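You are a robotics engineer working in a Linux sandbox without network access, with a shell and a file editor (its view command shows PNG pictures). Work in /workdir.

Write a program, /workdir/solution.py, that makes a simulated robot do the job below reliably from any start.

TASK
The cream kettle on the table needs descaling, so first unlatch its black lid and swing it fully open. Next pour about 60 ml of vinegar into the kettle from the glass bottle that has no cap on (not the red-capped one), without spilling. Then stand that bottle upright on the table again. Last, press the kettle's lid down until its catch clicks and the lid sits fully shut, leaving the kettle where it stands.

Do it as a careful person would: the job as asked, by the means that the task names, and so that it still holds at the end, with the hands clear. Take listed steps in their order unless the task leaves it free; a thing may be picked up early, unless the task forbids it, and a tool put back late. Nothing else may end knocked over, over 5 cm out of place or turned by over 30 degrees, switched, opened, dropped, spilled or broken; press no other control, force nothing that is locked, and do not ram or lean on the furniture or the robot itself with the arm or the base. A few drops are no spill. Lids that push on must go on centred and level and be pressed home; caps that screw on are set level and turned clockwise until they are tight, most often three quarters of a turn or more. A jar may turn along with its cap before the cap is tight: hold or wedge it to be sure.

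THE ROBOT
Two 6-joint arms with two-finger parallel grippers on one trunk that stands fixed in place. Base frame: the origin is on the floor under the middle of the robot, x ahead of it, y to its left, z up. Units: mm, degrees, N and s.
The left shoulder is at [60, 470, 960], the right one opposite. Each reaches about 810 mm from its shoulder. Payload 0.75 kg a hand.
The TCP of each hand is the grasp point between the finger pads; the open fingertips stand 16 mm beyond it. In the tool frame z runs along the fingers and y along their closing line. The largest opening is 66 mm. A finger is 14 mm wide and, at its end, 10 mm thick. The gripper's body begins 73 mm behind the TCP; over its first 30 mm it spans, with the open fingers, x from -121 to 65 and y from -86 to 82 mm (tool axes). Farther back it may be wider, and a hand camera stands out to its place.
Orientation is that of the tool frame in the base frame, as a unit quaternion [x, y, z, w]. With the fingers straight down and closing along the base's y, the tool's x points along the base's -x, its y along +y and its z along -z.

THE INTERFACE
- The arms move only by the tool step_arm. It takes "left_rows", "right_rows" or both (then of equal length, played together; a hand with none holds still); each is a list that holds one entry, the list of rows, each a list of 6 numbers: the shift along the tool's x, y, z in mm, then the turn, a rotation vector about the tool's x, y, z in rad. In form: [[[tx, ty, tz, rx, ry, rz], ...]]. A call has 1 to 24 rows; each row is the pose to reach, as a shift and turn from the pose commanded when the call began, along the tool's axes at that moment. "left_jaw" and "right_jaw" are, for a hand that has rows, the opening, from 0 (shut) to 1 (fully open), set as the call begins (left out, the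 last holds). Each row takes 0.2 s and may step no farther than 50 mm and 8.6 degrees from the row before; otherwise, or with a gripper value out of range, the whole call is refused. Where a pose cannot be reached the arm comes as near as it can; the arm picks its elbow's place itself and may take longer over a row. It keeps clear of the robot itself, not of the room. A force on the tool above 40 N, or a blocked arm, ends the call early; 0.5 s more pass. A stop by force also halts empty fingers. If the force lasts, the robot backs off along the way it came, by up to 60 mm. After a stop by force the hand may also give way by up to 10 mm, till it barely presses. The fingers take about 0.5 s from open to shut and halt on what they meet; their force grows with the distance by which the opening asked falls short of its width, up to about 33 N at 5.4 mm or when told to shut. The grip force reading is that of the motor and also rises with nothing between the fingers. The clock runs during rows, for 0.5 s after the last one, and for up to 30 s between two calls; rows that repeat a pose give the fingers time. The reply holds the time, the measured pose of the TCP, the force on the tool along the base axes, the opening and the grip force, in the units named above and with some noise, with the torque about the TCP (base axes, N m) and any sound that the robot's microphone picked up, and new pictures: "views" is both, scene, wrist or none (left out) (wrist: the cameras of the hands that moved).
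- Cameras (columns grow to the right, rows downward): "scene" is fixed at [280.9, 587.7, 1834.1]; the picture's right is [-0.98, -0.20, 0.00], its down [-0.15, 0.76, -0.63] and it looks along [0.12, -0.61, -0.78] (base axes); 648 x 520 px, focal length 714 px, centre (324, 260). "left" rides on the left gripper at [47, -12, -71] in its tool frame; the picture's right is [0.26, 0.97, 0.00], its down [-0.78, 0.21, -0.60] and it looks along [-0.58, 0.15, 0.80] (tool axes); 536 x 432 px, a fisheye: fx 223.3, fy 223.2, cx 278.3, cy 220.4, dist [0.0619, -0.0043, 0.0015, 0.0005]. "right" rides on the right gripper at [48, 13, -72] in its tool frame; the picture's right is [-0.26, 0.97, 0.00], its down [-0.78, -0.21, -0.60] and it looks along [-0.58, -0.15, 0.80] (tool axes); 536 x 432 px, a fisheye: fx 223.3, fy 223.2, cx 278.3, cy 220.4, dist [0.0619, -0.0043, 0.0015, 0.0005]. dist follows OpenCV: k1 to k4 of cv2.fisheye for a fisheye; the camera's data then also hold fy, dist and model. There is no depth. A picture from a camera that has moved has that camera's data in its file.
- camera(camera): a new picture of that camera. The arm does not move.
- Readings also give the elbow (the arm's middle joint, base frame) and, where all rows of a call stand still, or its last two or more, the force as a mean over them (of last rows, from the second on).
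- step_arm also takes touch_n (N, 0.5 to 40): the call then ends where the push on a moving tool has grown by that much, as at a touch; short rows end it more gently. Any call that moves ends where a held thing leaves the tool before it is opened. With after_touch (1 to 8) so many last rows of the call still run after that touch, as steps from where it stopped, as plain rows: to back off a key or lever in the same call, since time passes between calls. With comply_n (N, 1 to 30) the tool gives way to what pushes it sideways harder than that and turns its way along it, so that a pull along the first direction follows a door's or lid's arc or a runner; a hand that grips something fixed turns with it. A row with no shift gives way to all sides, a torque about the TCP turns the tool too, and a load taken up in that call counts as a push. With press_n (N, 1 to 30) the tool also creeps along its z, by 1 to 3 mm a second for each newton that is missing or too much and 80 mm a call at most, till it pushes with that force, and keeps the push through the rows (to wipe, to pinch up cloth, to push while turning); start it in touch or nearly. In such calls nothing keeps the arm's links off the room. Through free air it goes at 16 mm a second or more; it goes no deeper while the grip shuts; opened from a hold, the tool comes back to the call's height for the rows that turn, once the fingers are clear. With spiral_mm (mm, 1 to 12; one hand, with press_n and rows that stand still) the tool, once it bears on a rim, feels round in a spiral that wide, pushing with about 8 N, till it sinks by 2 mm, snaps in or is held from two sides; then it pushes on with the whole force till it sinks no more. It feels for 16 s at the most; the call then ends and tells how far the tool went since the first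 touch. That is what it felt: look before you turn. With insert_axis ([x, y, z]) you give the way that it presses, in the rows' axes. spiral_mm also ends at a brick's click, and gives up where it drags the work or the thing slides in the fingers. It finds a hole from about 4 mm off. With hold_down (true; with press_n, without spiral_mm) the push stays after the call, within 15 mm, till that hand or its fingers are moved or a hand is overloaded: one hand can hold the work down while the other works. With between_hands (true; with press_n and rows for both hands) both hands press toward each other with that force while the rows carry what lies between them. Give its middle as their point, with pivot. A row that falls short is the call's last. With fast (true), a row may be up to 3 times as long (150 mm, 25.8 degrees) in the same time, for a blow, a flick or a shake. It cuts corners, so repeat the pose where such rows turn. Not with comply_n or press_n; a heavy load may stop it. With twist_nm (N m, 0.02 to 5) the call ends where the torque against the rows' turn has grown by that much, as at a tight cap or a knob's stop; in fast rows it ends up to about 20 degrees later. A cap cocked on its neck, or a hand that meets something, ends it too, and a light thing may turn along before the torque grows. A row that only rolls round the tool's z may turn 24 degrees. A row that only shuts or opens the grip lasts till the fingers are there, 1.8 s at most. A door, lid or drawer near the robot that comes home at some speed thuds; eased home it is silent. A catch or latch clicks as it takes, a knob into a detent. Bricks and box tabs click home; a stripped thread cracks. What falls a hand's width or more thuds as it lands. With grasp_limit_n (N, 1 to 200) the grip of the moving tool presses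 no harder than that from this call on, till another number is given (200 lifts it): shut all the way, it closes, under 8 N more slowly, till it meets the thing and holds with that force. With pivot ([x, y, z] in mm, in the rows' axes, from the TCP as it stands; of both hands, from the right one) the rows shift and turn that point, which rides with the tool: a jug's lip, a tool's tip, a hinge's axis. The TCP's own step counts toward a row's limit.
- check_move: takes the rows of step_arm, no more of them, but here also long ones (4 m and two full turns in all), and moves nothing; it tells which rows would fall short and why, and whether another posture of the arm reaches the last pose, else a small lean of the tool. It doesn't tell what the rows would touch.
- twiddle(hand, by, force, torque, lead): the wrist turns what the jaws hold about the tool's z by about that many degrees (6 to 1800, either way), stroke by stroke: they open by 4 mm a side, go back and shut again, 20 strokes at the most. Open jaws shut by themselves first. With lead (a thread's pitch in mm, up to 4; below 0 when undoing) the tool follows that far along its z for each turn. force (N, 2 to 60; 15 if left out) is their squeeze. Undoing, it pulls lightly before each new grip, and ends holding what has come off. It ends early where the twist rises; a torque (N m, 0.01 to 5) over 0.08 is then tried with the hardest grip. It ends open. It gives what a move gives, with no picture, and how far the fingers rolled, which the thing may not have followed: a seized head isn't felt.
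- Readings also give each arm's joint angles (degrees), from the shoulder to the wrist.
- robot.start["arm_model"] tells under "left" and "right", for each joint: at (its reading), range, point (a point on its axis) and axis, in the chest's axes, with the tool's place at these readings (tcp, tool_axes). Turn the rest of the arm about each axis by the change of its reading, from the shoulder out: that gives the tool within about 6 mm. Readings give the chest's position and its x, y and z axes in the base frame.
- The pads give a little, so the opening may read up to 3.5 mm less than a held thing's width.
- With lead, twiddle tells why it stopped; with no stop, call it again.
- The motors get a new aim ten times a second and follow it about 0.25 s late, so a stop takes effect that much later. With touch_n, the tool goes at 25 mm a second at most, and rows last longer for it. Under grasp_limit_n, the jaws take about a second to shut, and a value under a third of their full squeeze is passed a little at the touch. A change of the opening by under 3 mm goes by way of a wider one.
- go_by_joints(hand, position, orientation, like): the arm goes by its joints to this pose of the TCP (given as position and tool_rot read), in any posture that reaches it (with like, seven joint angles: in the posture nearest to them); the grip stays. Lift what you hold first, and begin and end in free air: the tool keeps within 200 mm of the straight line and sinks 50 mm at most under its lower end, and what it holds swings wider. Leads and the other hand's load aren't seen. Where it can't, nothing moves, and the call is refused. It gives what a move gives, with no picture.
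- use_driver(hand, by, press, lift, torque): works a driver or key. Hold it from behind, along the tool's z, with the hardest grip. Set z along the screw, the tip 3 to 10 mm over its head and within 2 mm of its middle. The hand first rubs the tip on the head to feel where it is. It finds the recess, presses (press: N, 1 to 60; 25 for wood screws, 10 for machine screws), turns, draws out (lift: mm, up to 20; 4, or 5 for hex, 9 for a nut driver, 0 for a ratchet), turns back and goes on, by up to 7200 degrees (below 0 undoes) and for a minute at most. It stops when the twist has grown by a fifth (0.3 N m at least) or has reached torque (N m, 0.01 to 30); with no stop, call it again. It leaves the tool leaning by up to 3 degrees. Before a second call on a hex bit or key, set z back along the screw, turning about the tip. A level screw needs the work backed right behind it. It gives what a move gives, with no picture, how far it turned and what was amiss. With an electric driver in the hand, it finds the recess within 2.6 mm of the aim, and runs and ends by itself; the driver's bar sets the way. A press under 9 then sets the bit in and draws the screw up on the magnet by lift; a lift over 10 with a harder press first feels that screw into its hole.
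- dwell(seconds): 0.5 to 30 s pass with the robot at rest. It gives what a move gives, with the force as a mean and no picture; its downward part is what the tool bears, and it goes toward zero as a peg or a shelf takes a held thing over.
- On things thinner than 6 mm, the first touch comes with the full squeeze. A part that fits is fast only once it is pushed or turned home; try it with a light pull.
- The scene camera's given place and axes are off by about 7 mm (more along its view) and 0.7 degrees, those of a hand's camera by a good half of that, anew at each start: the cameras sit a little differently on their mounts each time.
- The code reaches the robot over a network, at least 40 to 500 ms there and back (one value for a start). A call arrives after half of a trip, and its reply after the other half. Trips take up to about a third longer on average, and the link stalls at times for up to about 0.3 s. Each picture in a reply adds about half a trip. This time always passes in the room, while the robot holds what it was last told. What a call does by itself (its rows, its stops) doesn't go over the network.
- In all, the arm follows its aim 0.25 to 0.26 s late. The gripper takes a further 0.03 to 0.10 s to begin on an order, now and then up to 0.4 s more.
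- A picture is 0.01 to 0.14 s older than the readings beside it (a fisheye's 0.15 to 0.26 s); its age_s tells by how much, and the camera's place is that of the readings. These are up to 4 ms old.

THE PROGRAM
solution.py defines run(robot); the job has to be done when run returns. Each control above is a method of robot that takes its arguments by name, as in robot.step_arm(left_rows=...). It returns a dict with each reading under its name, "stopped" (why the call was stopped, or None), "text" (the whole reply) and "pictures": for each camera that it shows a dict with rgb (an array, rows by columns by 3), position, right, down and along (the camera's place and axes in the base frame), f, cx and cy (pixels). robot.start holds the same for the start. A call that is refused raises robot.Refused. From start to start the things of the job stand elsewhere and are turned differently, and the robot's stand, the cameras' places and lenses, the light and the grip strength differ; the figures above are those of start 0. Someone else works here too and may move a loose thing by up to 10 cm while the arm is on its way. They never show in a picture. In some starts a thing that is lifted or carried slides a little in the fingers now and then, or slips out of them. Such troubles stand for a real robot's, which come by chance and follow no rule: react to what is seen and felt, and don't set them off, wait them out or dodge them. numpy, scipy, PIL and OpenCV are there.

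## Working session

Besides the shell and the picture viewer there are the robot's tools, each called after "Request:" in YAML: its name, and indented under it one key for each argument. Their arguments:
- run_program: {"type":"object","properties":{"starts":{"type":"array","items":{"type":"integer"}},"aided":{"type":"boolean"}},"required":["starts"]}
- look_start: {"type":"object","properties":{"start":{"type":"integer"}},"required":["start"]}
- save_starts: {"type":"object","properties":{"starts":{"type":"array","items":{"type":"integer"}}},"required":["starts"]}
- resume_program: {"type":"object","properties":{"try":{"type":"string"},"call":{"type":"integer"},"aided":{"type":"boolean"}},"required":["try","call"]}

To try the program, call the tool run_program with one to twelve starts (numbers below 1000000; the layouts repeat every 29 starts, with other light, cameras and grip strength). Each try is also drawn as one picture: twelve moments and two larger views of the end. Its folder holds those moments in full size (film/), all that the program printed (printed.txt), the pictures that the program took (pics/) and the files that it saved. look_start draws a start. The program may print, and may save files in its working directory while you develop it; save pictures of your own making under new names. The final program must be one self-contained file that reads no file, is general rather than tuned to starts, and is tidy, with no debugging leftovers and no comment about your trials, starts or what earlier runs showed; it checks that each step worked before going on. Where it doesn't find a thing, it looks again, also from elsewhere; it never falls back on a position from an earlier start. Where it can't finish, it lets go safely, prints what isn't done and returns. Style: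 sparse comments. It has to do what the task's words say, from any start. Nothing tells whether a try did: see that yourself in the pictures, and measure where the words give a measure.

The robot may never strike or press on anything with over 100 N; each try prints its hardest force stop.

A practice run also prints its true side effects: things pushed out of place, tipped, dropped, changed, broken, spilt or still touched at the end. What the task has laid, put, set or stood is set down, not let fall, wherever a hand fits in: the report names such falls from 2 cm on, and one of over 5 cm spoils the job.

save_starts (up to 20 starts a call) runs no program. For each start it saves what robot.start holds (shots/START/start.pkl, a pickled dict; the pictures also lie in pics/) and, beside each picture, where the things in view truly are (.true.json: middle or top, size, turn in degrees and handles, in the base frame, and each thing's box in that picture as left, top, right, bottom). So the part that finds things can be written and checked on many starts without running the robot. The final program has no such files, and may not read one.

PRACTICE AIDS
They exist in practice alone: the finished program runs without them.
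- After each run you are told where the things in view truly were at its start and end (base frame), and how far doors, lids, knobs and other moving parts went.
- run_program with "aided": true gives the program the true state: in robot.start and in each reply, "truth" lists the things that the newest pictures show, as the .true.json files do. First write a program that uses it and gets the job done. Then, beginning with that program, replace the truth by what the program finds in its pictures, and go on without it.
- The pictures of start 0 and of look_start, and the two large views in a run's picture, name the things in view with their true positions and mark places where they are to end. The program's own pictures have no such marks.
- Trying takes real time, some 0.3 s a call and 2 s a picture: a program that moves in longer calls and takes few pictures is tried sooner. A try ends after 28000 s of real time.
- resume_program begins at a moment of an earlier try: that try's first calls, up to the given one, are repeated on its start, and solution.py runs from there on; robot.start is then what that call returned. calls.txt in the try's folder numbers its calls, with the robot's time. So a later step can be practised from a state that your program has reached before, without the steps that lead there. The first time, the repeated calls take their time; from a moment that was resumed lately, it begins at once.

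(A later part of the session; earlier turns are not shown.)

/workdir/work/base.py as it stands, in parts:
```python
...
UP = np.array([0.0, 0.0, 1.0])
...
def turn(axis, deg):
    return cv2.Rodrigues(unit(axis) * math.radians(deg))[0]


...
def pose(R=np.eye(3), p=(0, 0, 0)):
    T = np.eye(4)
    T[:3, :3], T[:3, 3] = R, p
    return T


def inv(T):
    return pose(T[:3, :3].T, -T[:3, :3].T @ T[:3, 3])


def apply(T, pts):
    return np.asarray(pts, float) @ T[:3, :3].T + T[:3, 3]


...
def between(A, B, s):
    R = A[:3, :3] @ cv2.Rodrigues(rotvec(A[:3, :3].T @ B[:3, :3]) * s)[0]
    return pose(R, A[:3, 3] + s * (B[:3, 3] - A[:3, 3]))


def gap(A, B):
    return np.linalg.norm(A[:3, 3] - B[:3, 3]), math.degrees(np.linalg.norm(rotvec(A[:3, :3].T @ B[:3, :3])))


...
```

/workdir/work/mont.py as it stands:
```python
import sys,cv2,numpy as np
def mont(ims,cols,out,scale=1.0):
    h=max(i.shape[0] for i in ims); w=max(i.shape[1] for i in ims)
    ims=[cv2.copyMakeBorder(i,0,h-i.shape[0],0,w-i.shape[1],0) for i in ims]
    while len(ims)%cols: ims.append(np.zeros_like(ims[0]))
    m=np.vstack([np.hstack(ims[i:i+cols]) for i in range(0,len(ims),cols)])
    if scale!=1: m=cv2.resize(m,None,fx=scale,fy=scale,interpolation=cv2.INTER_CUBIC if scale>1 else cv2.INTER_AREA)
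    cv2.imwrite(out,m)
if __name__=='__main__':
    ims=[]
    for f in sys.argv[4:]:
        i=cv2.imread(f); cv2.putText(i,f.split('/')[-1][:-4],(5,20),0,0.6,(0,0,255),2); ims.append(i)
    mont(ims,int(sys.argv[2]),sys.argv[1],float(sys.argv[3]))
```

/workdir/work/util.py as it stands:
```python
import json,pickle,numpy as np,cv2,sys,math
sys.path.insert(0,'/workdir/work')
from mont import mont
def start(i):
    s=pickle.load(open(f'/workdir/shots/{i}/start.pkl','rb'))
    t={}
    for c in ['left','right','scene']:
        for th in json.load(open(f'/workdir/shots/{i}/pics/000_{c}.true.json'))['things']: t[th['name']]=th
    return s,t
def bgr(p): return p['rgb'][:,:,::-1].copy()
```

View /workdir/work/v.png

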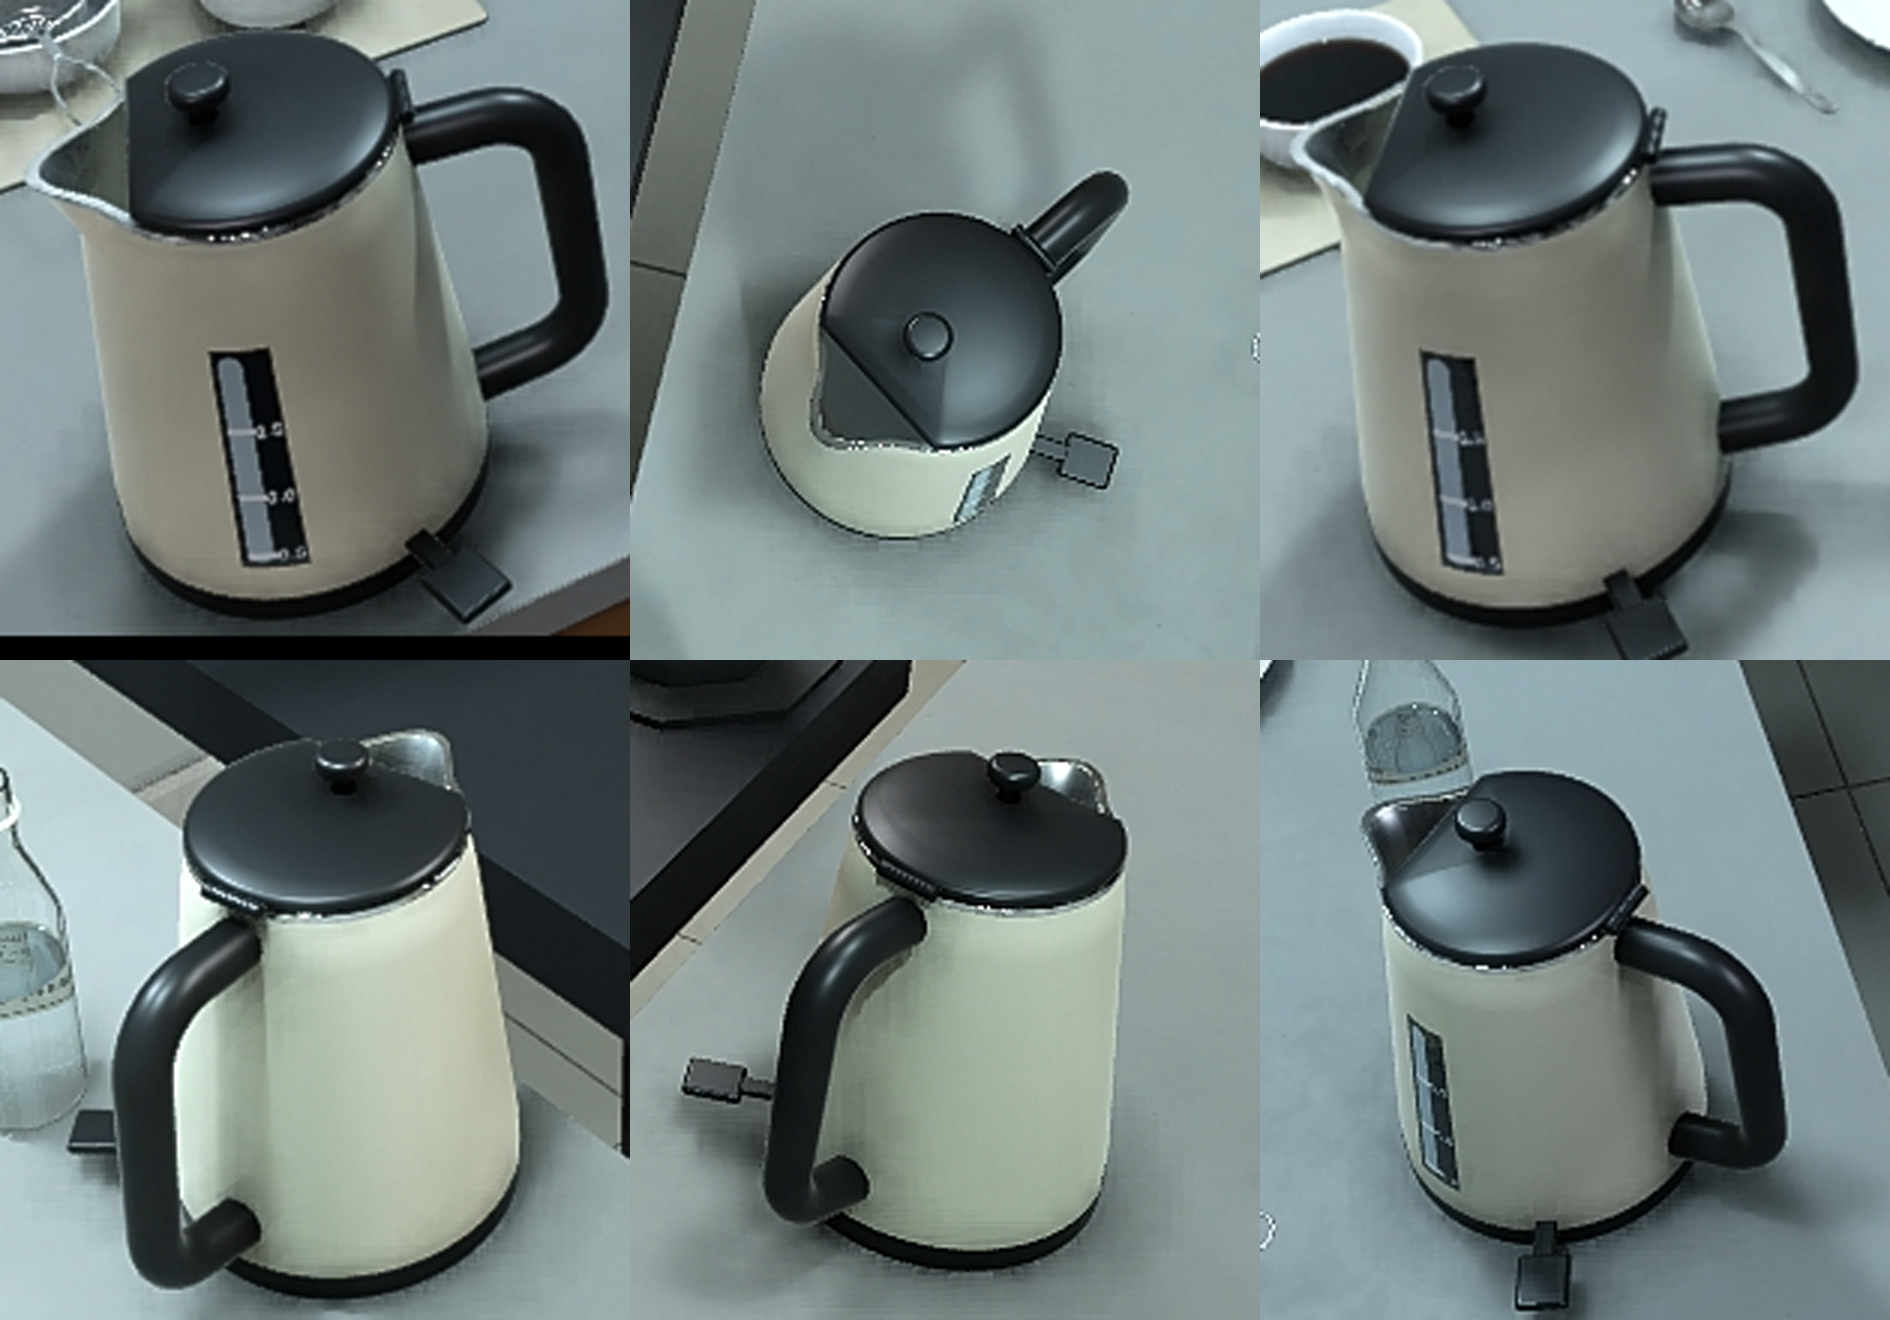

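View /workdir/work/v2.png

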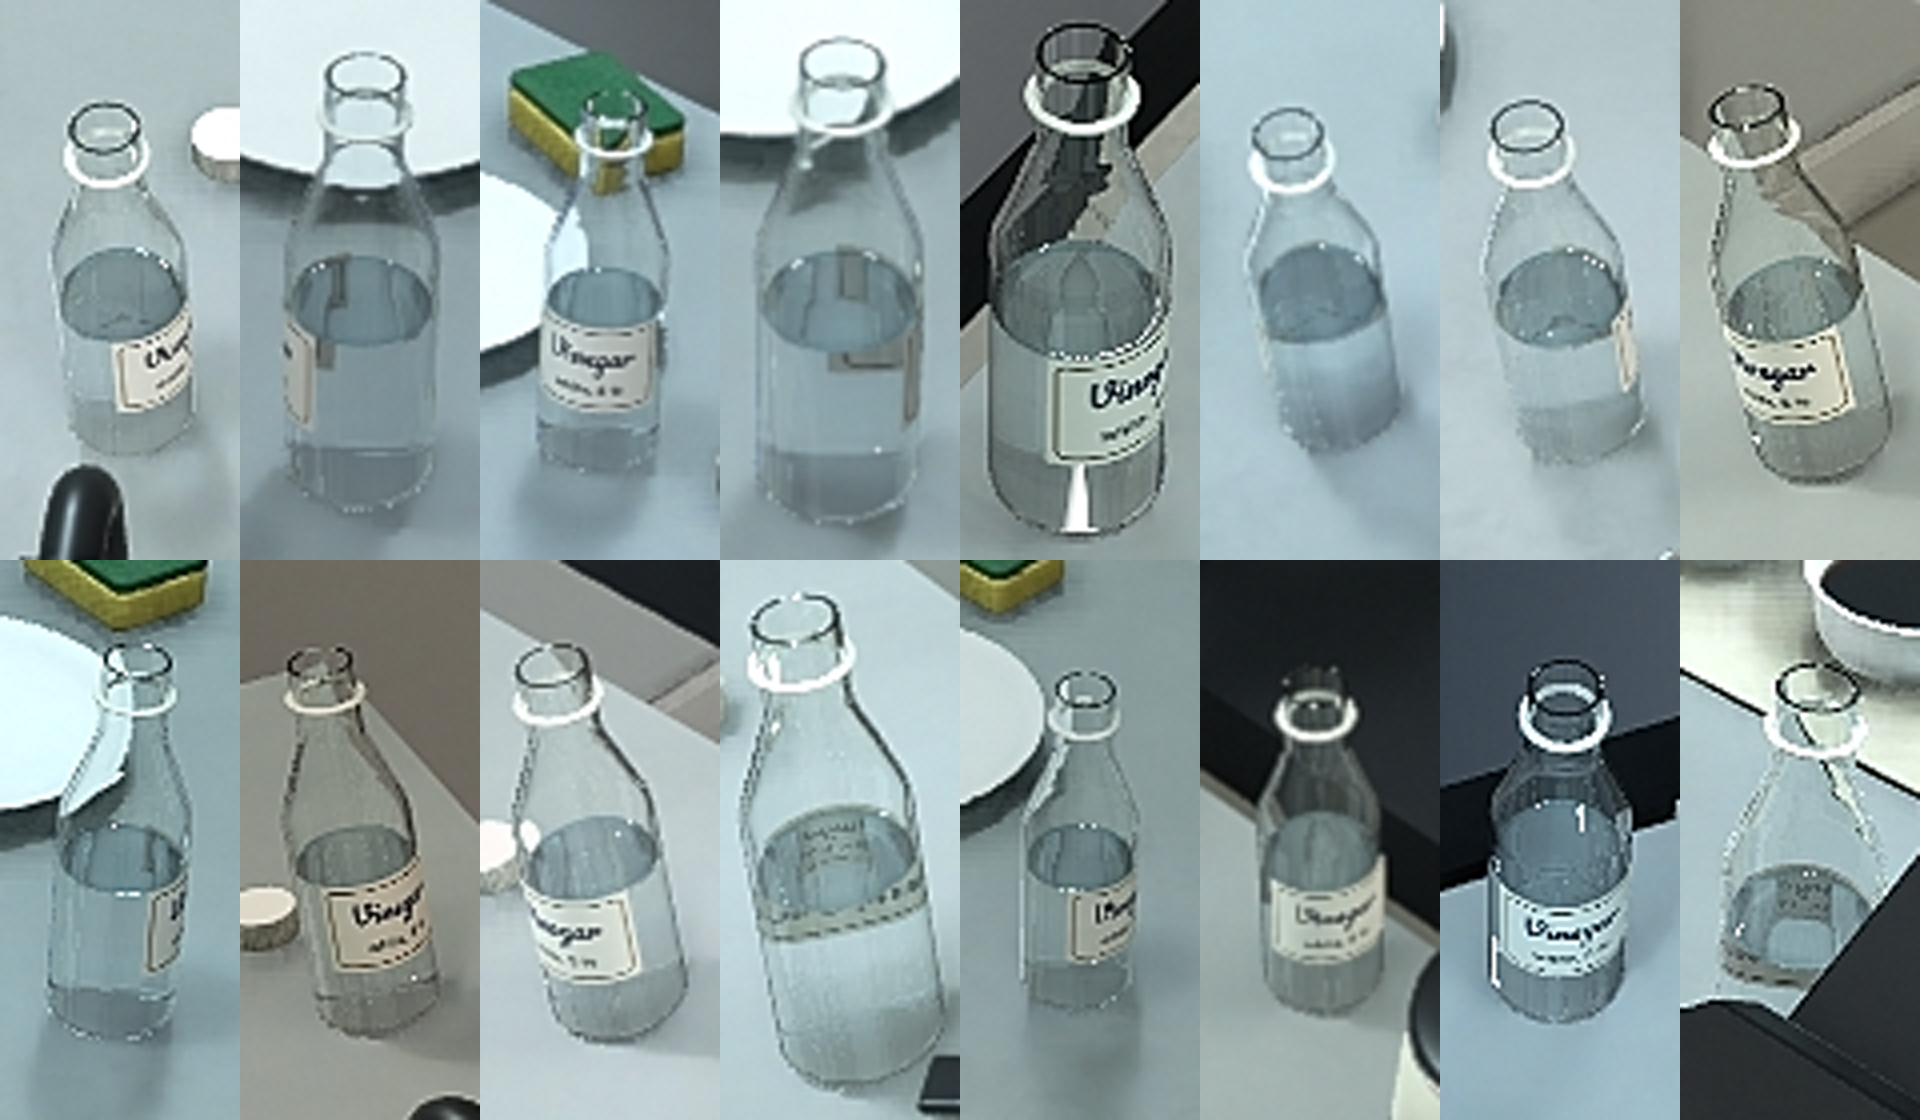

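```bash
cd /workdir; python3 - <<'E'
import sys; sys.path.insert(0,'work')
from util import *
ims=[]
for c in ('left','right'):
    st=[]
    for i in range(40):
        s,t=start(i); p=s['pictures'][c]; st.append(bgr(p).astype(float))
        if i<6:
            from scipy.spatial.transform import Rotation as Ro
            R=Ro.from_quat(s[c+'_tool_rot']).as_matrix()
            print(i,c,p['f'],p['cx'],p['cy'],p['dist'],(R.T@(p['position']-s[c+'_position'])).round(1),(R.T@p['along']).round(3),(R.T@p['right']).round(3),p['rgb'].shape, s['pictures']['scene']['f'])
    for i in (0,5):
        ims.append((255*(st[i]/255)**0.55).astype(np.uint8))
mont(ims,2,'work/v.png',1.7)
E
```

```text
0 left 223.3 278.3 220.4 [ 0.0619 -0.0043  0.0015  0.0005] [ 47.6 -11.6 -70.6] [-0.576  0.152  0.803] [0.257 0.966 0.001] (432, 536, 3) 714.3
1 left 223.3 278.3 220.4 [ 0.0619 -0.0043  0.0015  0.0005] [ 47.7 -11.8 -72.5] [-0.576  0.153  0.803] [ 0.254  0.967 -0.002] (432, 536, 3) 705.4
2 left 223.3 278.3 220.4 [ 0.0619 -0.0043  0.0015  0.0005] [ 47.4 -12.6 -72.4] [-0.576  0.154  0.803] [ 0.258  0.966 -0.001] (432, 536, 3) 714.3
3 left 223.3 278.3 220.4 [ 0.0619 -0.0043  0.0015  0.0005] [ 48.9 -13.3 -72.5] [-0.576  0.154  0.803] [ 0.257  0.966 -0.001] (432, 536, 3) 714.3
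4 left 223.3 278.3 220.4 [ 0.0619 -0.0043  0.0015  0.0005] [ 47.8 -13.3 -72.7] [-0.576  0.152  0.803] [ 0.254  0.967 -0.001] (432, 536, 3) 714.3
5 left 223.3 278.3 220.4 [ 0.0619 -0.0043  0.0015  0.0005] [ 49.1 -13.  -72.4] [-0.576  0.152  0.803] [0.257 0.967 0.001] (432, 536, 3) 712.8
0 right 223.3 278.3 220.4 [ 0.0619 -0.0043  0.0015  0.0005] [ 48.2  14.1 -72.9] [-0.576 -0.153  0.803] [-0.255  0.967  0.002] (432, 536, 3) 714.3
1 right 223.3 278.3 220.4 [ 0.0619 -0.0043  0.0015  0.0005] [ 47.4  13.1 -72.8] [-0.577 -0.153  0.802] [-0.257  0.966 -0.   ] (432, 536, 3) 705.4
2 right 223.3 278.3 220.4 [ 0.0619 -0.0043  0.0015  0.0005] [ 47.6  12.6 -72.8] [-0.576 -0.152  0.803] [-0.254  0.967  0.001] (432, 536, 3) 714.3
3 right 223.3 278.3 220.4 [ 0.0619 -0.0043  0.0015  0.0005] [ 49.2  12.9 -72.7] [-0.578 -0.151  0.802] [-0.255  0.967 -0.001] (432, 536, 3) 714.3
4 right 223.3 278.3 220.4 [ 0.0619 -0.0043  0.0015  0.0005] [ 48.4  11.8 -72.8] [-0.577 -0.152  0.803] [-0.257  0.966 -0.002] (432, 536, 3) 714.3
5 right 223.3 278.3 220.4 [ 0.0619 -0.0043  0.0015  0.0005] [ 49.1  13.1 -72.4] [-0.578 -0.154  0.802] [-0.255  0.967  0.001] (432, 536, 3) 712.8
```

View /workdir/work/v.png

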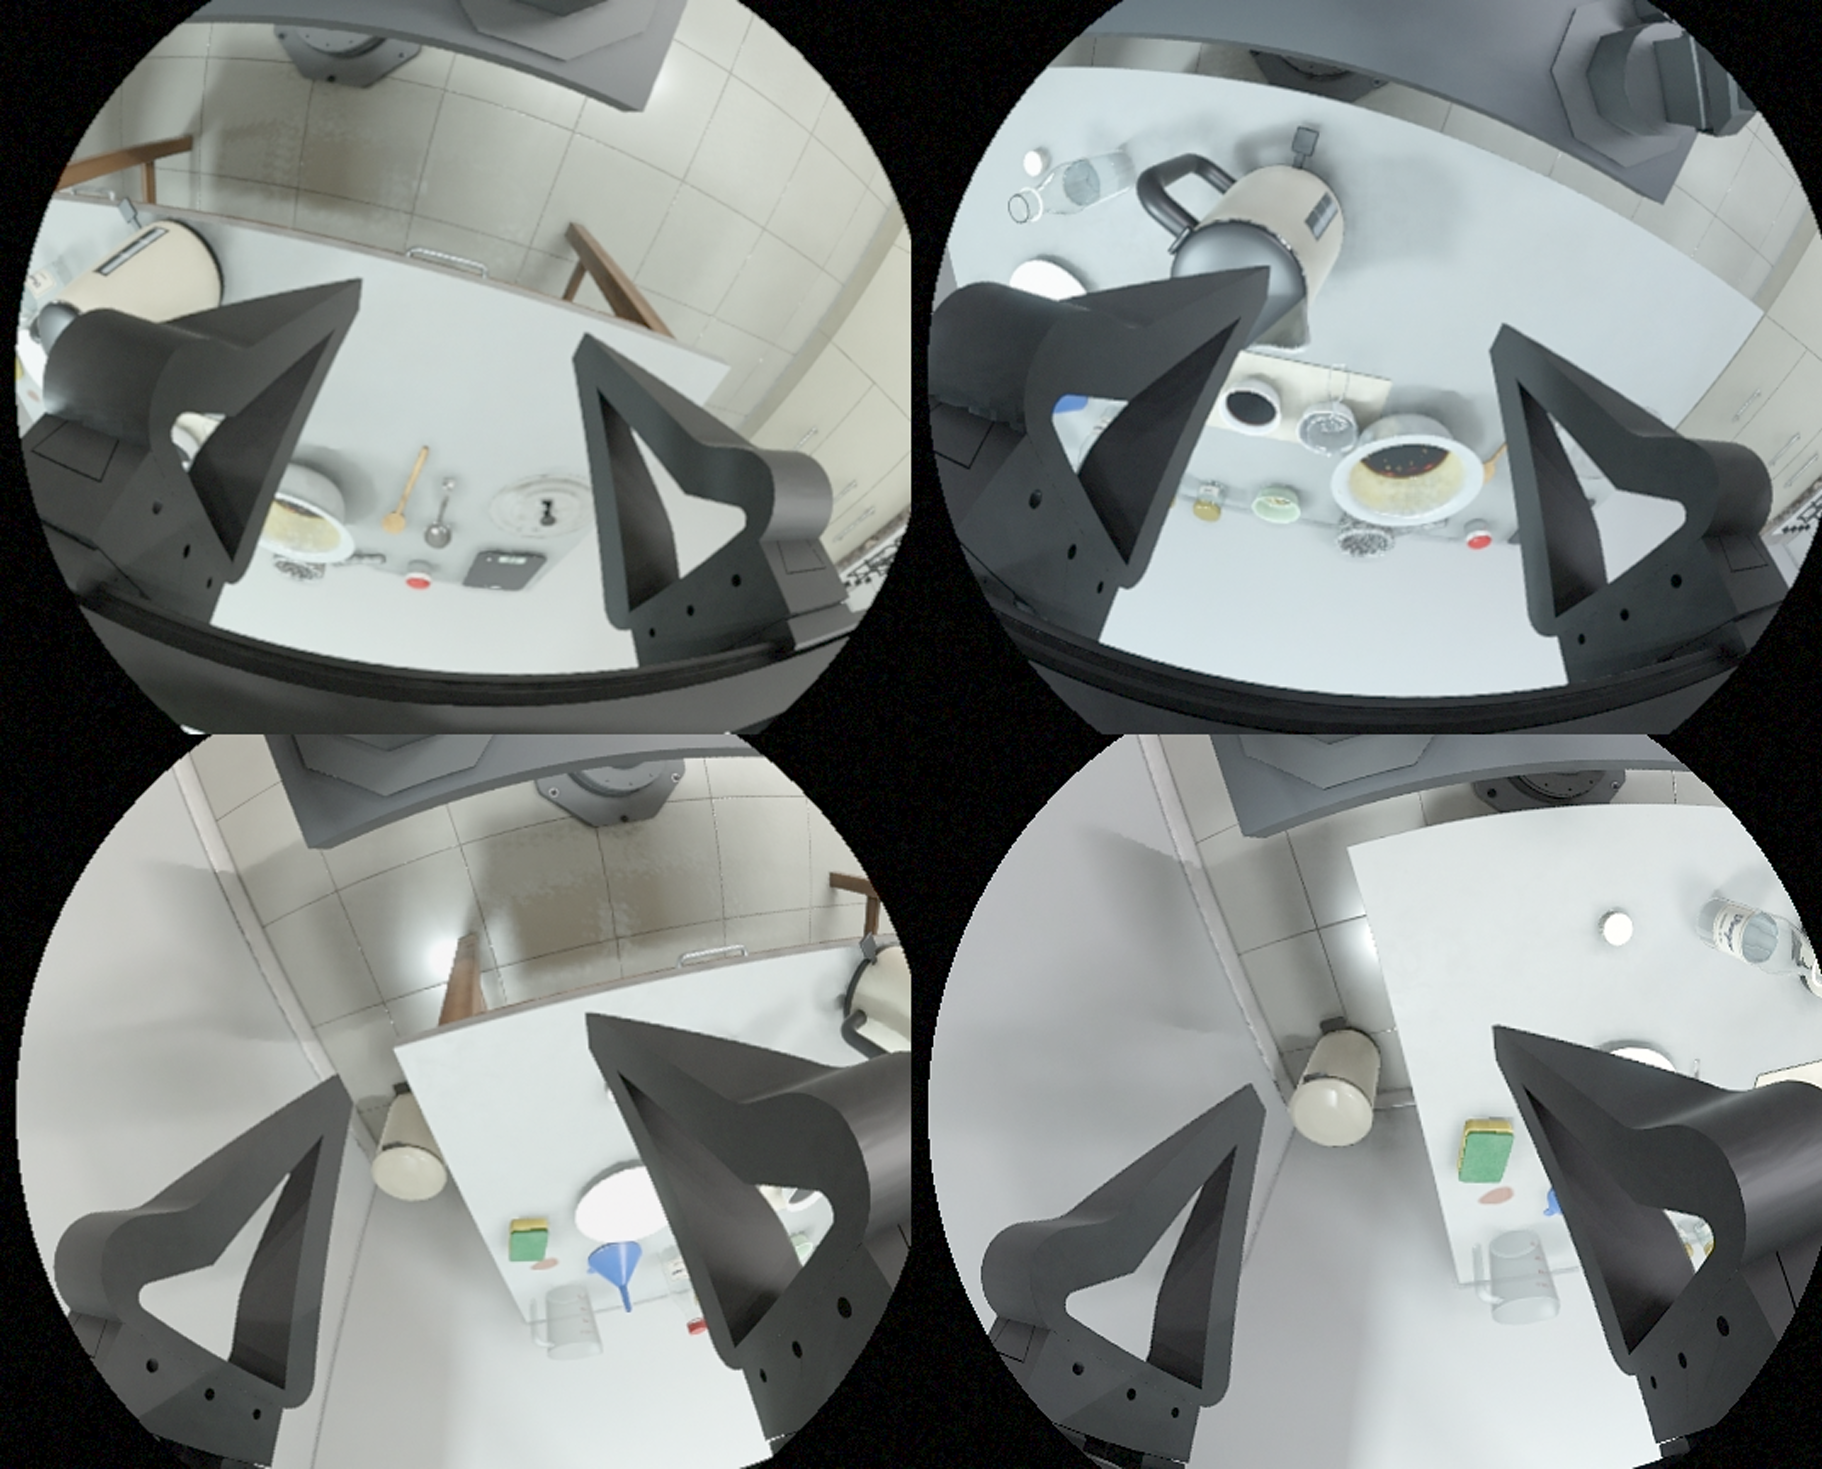

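```bash
cd /workdir; cat > work/view.py <<'E'

class View:
    """One picture with its lens; T places the camera in the base frame."""

    def __init__(self, pic):
        self.rgb = np.asarray(pic['rgb'])
        axes = np.column_stack([pic['right'], pic['down'], pic['along']])
        self.T = pose(Rotation.from_matrix(axes).as_matrix(), pic['position'])
        self.f = np.array([pic['f'], pic.get('fy', pic['f'])])
        self.c = np.array([pic['cx'], pic['cy']])
        self.dist = pic['dist'] if pic.get('model') == 'fisheye' else None
        self.log = np.log(cv2.GaussianBlur(self.rgb.astype(np.float32), (0, 0), 0.6) + 12)

    def pixels(self, P):
        """Pixels of points given in the camera's frame."""
        P = np.asarray(P, float)
        if self.dist is None:
            return P[..., :2] / np.maximum(P[..., 2:], 1.0) * self.f + self.c
        r = np.maximum(np.hypot(P[..., 0], P[..., 1]), 1e-9)
        t = np.arctan2(r, P[..., 2])
        k = self.dist
        bent = t * (1 + t * t * (k[0] + t * t * (k[1] + t * t * (k[2] + t * t * k[3]))))
        return P[..., :2] * (bent / r)[..., None] * self.f + self.c

    def rays(self, uv):
        xy = (np.asarray(uv, float) - self.c) / self.f
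        if self.dist is None:
            d = np.concatenate([xy, np.ones_like(xy[..., :1])], -1)
            return d / np.linalg.norm(d, axis=-1, keepdims=True)
        r = np.maximum(np.hypot(xy[..., 0], xy[..., 1]), 1e-9)
        k, t = self.dist, r.copy()
        for _ in range(12):
            t = r / (1 + t * t * (k[0] + t * t * (k[1] + t * t * (k[2] + t * t * k[3]))))
        return np.concatenate([xy * (np.sin(t) / r)[..., None], np.cos(t)[..., None]], -1)
E
python3 - <<'E'
import sys; sys.path.insert(0,'work')
from util import *
exec(open('work/base.py').read()); exec(open('work/view.py').read())
ims=[]
for c in ('left','right'):
    st=[];Ts=[]
    for i in range(40):
        s,t=start(i); p=s['pictures'][c]; st.append(bgr(p).astype(float))
        Tt=pose(Rotation.from_quat(s[c+'_tool_rot']).as_matrix(),s[c+'_position'])
        Ts.append(inv(Tt)@View(p).T)
    print(c,np.mean(Ts,0).round(4),np.std(Ts,0).round(4))
    med=np.median(st,0)
    im=(255*(med/255)**0.55).astype(np.uint8)
    im=cv2.resize(im[130:432],None,fx=3.5,fy=3.5,interpolation=cv2.INTER_CUBIC)
    for x in range(0,536,20): cv2.putText(im,str(x),(int((x+.5)*3.5),12),0,.4,(0,0,255)); im[:,int((x+.5)*3.5)][::4]=(0,255,255)
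    for y in range(140,432,20): cv2.putText(im,str(y),(0,int((y-130+.5)*3.5)),0,.4,(0,0,255)); im[int((y-130+.5)*3.5)][::4]=(0,255,255)
    ims.append(im)
cv2.imwrite('work/v.png',ims[0])
E
```

```text
left [[ 2.55700e-01 -7.75800e-01 -5.76900e-01  4.81418e+01]
 [ 9.66700e-01  2.05300e-01  1.52500e-01 -1.25563e+01]
 [ 2.00000e-04 -5.96700e-01  8.02500e-01 -7.24095e+01]
 [ 0.00000e+00  0.00000e+00  0.00000e+00  1.00000e+00]] [[1.100e-03 8.000e-04 1.100e-03 7.270e-01]
 [3.000e-04 1.100e-03 1.100e-03 6.230e-01]
 [1.100e-03 1.100e-03 8.000e-04 3.484e-01]
 [0.000e+00 0.000e+00 0.000e+00 0.000e+00]]
right [[-2.56200e-01 -7.75700e-01 -5.76800e-01  4.82018e+01]
 [ 9.66600e-01 -2.05600e-01 -1.52800e-01  1.28397e+01]
 [-1.00000e-04 -5.96700e-01  8.02400e-01 -7.26433e+01]
 [ 0.00000e+00  0.00000e+00  0.00000e+00  1.00000e+00]] [[1.000e-03 7.000e-04 1.000e-03 6.173e-01]
 [3.000e-04 1.100e-03 1.000e-03 6.039e-01]
 [1.100e-03 1.000e-03 7.000e-04 2.436e-01]
 [0.000e+00 0.000e+00 0.000e+00 0.000e+00]]
```

View /workdir/work/v.png

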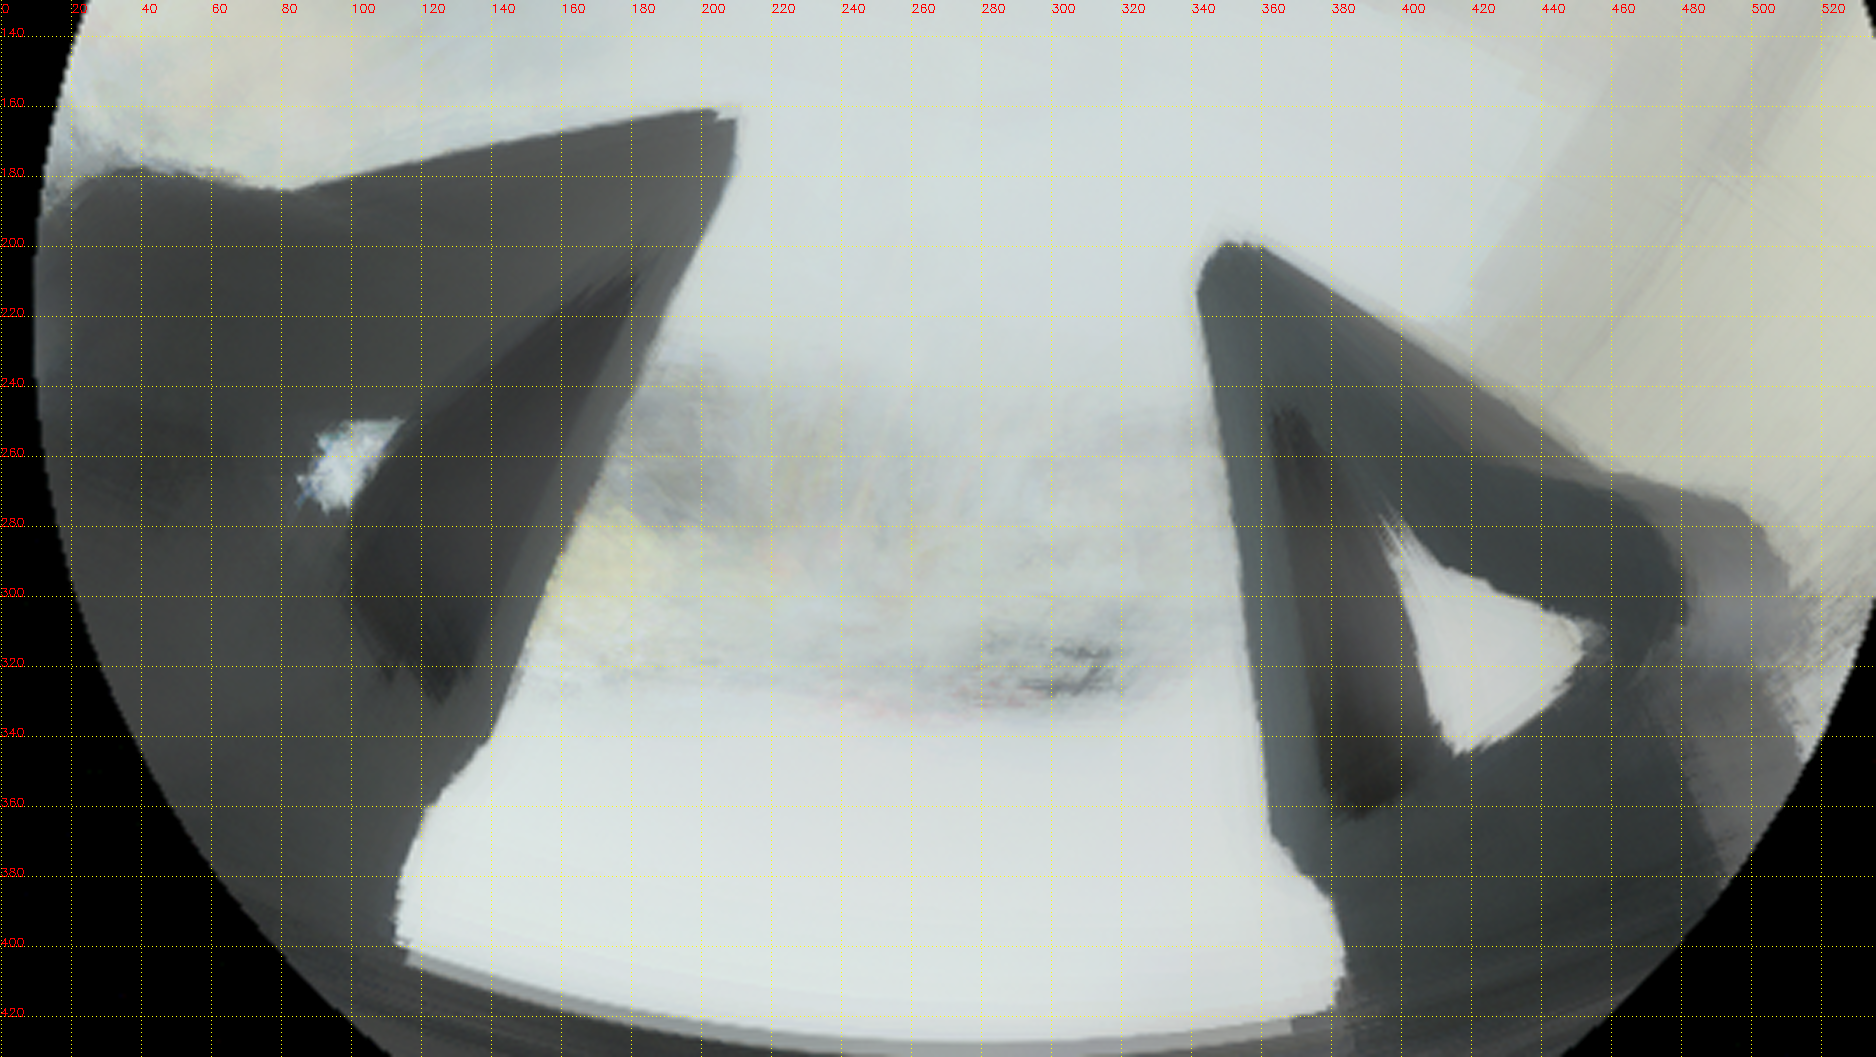

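```bash
cd /workdir; cat >> work/util.py <<'E'
exec(open('/workdir/work/base.py').read()); exec(open('/workdir/work/view.py').read())
def tool(r,c): return pose(Rotation.from_quat(r[c+'_tool_rot']).as_matrix(),r[c+'_position'])
def drawbox(im,v,T,lo,hi,col,sc=1,off=(0,0)):
    import itertools
    C=np.array(list(itertools.product(*zip(lo,hi))),float)
    for i in range(8):
        for j in range(i):
            if (C[i]!=C[j]).sum()==1:
                P=C[i]+np.linspace(0,1,8)[:,None]*(C[j]-C[i])
                uv=(v.pixels(apply(inv(v.T)@T,P))-off+.5)*sc-.5
                cv2.polylines(im,[(uv*16).astype(np.int32)],False,col,1,cv2.LINE_AA,4)
def gam(im,g=0.55): return (255*(im/255.)**g).astype(np.uint8)
E
python3 - <<'E'
import sys; sys.path.insert(0,'work')
from util import *
ims=[]
for i,c in ((1,'right'),(3,'right'),(4,'right'),(6,'left'),(10,'left'),(24,'right'),(20,'right'),(22,'right')):
    s,t=start(i); p=s['pictures']['scene']; v=View(p); T=tool(s,c)
    uv=v.pixels(apply(inv(v.T)@T,[-20,0,-80])); d=apply(inv(v.T)@T,[0,0,-80])[2]
    h=int(160*714/d); x0,y0=int(uv[0])-h,int(uv[1])-h; sc=480/(2*h)
    im=cv2.copyMakeBorder(gam(bgr(p)),300,300,300,300,0)[y0+300:y0+300+2*h,x0+300:x0+300+2*h]
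    im=cv2.resize(im,(480,480),interpolation=cv2.INTER_CUBIC)
    drawbox(im,v,T,(-30,-86,-103),(30,82,-73),(0,255,0),sc,(x0,y0))
    drawbox(im,v,T,(-121,-25,-125),(-65,25,-73),(0,0,255),sc,(x0,y0))
    drawbox(im,v,T,(35,-25,-100),(65,25,-70),(255,0,0),sc,(x0,y0))
    drawbox(im,v,T,(-7,-40,-10),(7,40,16),(0,255,255),sc,(x0,y0))
    ims.append(im)
mont(ims,4,'work/v.png')
E
```

```text
(no output)
```

View /workdir/work/v.png

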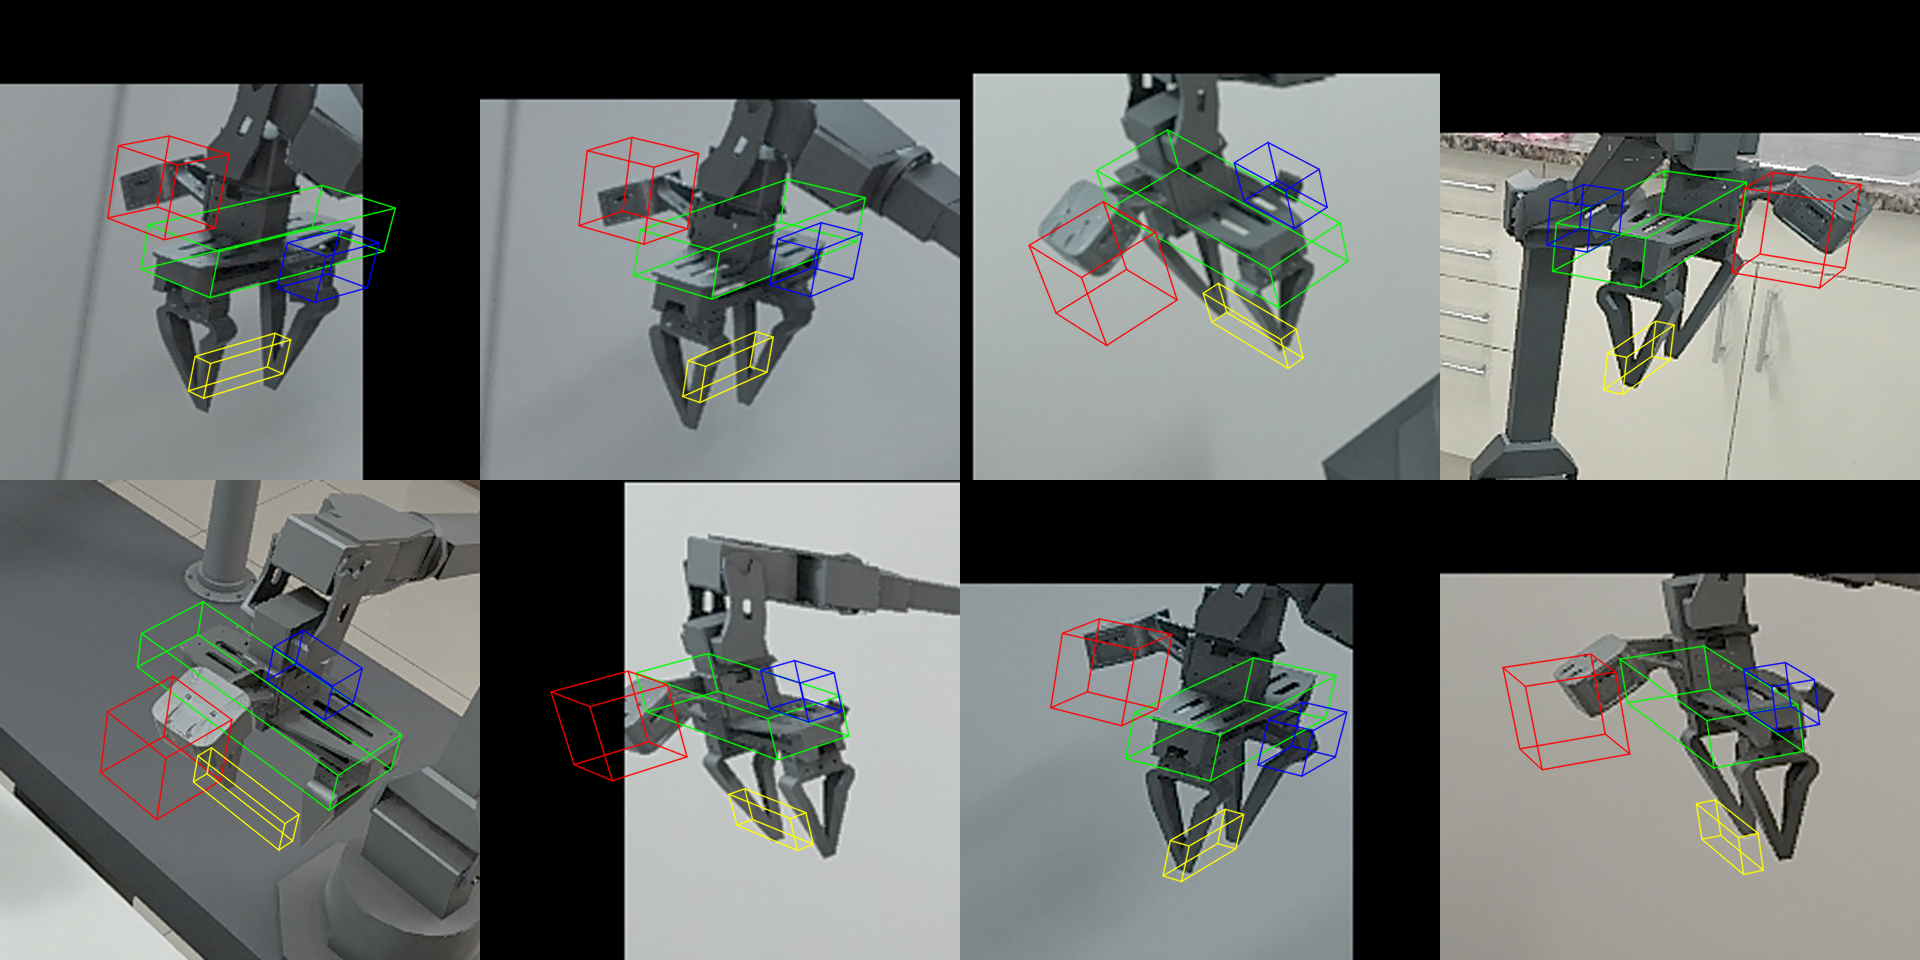

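```bash
cd /workdir; cat > work/kin.py <<'E'

SHOULDER = {'left': np.array([60.0, 470.0, 960.0]), 'right': np.array([60.0, -470.0, 960.0])}
UPPER, FORE, HAND = (60.0, 300.0), 300.0, 200.0
LOW = np.array([-175, -104, 2, -175, -105, -175.0])
HIGH = np.array([175, 70, 178, 175, 126, 175.0])
SIGNS = {'left': np.array([-1, 1, 1, -1, 1, -1.0]), 'right': np.ones(6)}
LEVEL = np.array([[0, 0, 1], [0, 1, 0], [-1, 0, 0]], float)
X, Y = np.array([1.0, 0, 0]), np.array([0, 1.0, 0])


def forward(side, q):
    """Tool pose, elbow and wrist for six joint angles."""
    R = turn(UP, q[0]) @ turn(Y, q[1])
    elbow = SHOULDER[side] + R @ [UPPER[0], 0, UPPER[1]]
    R = R @ turn(Y, q[2] - 90)
    wrist = elbow + R[:, 0] * FORE
    R = R @ turn(X, q[3]) @ turn(Y, q[4]) @ turn(X, q[5])
    return pose(R @ LEVEL, wrist + R[:, 0] * HAND), elbow, wrist


def postures(side, T):
    """The joint angles, elbow up and within their ranges, that reach a tool pose."""
    w = T[:3, 3] - HAND * T[:3, 2] - SHOULDER[side]
    out, d, upper = math.hypot(w[0], w[1]), np.linalg.norm(w), math.hypot(*UPPER)
    if not 60 < d < upper + FORE - 1:
        return []
    lean = math.degrees(math.atan2(*UPPER))
    a0 = math.degrees(math.atan2(w[1], w[0]))
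    a1 = math.degrees(math.atan2(out, w[2]) - math.acos((upper ** 2 + d * d - FORE ** 2) / (2 * upper * d))) - lean
    a2 = 180 - math.degrees(math.acos((upper ** 2 + FORE ** 2 - d * d) / (2 * upper * FORE))) + lean
    M = (turn(UP, a0) @ turn(Y, a1 + a2 - 90)).T @ T[:3, :3] @ LEVEL.T
    found = []
    for s in (1, -1):
        wrist = np.degrees([math.atan2(s * M[1, 0], -s * M[2, 0]), s * math.acos(np.clip(M[0, 0], -1, 1)),
                            math.atan2(s * M[0, 1], s * M[0, 2])])
        q = np.array([a0, a1, a2, *wrist])
        if np.all(q > LOW) and np.all(q < HIGH):
            found.append(q)
    return found


def follow(side, path, q):
    """Joint angles along a path of poses, or None where the arm cannot follow it smoothly."""
    qs = []
    for T in path:
        options = postures(side, T)
        if not options:
            return None
        q = min(options, key=lambda o: np.abs(o - q).sum())
        qs.append(q)
    return np.array(qs)


def line(A, B, mm=30.0, deg=6.0):
    d, a = gap(A, B)
    n = max(1, math.ceil(max(d / mm, a / deg)))
    return [between(A, B, (i + 1) / n) for i in range(n)]
E
python3 - <<'E'
import sys; sys.path.insert(0,'work')
from util import *
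exec(open('work/kin.py').read())
for side,tag,cmd,r in pickle.load(open('runs/003_start0/log.pkl','rb')):
    if 'clock' in r:
        q=np.delete(r[side+'_joint angles'],2)*SIGNS[side]
        T=forward(side,q)[0]; A=tool(r,side)
        print(side,(T[:3,3]-A[:3,3]).round(1),round(gap(T,A)[1],2),q,[p.round(1) for p in postures(side,A)][:1])
s,t=start(0); v=View(s['pictures']['left'])
C=pose(np.array([[.2557,-.7758,-.5769],[.9667,.2053,.1525],[0,-.5967,.8025]]),[48.2,-12.7,-72.5])
for y,pts in ((-33,[(360,280),(360,310),(240,578),(180,320),(336,325),(235,562),(190,412),(250,348),(170,370),(150,420)]),(33,[(585,334),(572,358),(608,618),(730,448),(596,385),(630,610),(745,520),(690,447),(772,490)])):
    for p in pts:
        d=C[:3,:3]@v.rays(np.array(p)/1.7); print(y,p,(C[:3,3]+d*(y-C[1,3])/d[1]).round(1))
E
```

```text
left [ 0.3 -0.4 -0.8] 0.14 [-33.4  30.6  24.5   0.5 125.   -6.2] [array([-33.4,  30.4,  24.6,   0.4, 125. ,  -6.3])]
left [ 0.5 -0.4 -0.7] 0.14 [-33.4  21.9  56.4   0.5 103.5  -6.2] [array([-33.4,  21.7,  56.5,   0.5, 103.5,  -6.3])]
left [ 0.3 -0.3 -0.1] 0.17 [-36.4  -9.   93.4   5.   67.4  -9.8] [array([-36.5,  -9.1,  93.6,   5.2,  67.3,  -9.9])]
left [ 0.3 -0.6 -0.2] 0.04 [-41.8 -30.6 125.6  22.4  34.1 -27.3] [array([-41.7, -30.7, 125.6,  22.3,  34.2, -27.2])]
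right [0.5 0.4 0.4] 0.11 [ 29.8  -9.8 114.9  -1.2  29.9   1. ] [array([ 29.8,  -9.9, 115.1,  -1.2,  29.8,   1.1])]
right [ 0.3  0.7 -0.7] 0.14 [ 29.9  -2.9 131.6   1.   -8.5  -1.5] [array([ 29.8,  -3.1, 131.7,   0.2,  -8.6,  -0.7])]
right [ 0.6 -0.2 -0.5] 0.13 [ 29.8  10.7 138.2   0.3 -43.8  -0.7] [array([ 29.8,  10.6, 138.3,   0.2, -43.9,  -0.7])]
right [0.7 0.9 0.2] 0.18 [ 2.980e+01  1.990e+01  1.292e+02  1.000e-01 -4.380e+01 -7.000e-01] [array([ 29.8,  19.8, 129.4,   0.3, -43.8,  -0.7])]
right [ 0.6 -0.1 -0.9] 0.04 [ 29.7  27.5 129.    0.  -66.   -0.3] [array([ 29.7,  27.3, 129.1,   0. , -65.9,  -0.3])]
-33 (360, 280) [  2.4 -33.   24. ]
-33 (360, 310) [ -9.9 -33.   29.1]
-33 (240, 578) [-10.7 -33.  -53.7]
-33 (180, 320) [ 30.6 -33.  -49.1]
-33 (336, 325) [  0.1 -33.    2.5]
-33 (235, 562) [ -6.2 -33.  -53. ]
-33 (190, 412) [ 21.5 -33.  -50.6]
-33 (250, 348) [ 20.1 -33.  -37.5]
-33 (170, 370) [ 27.3 -33.  -51.6]
-33 (150, 420) [ 25.2 -33.  -55.6]
33 (585, 334) [ 3.4 33.  21.4]
33 (572, 358) [-6.  33.  22.2]
33 (608, 618) [-19.6  33.  -49.8]
33 (730, 448) [ 21.9  33.  -40.6]
33 (596, 385) [-0.6 33.   2.2]
33 (630, 610) [-12.  33. -51.]
33 (745, 520) [ 18.4  33.  -50.8]
33 (690, 447) [ 15.5  33.  -34.3]
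33 (772, 490) [ 24.2  33.  -50.2]
```

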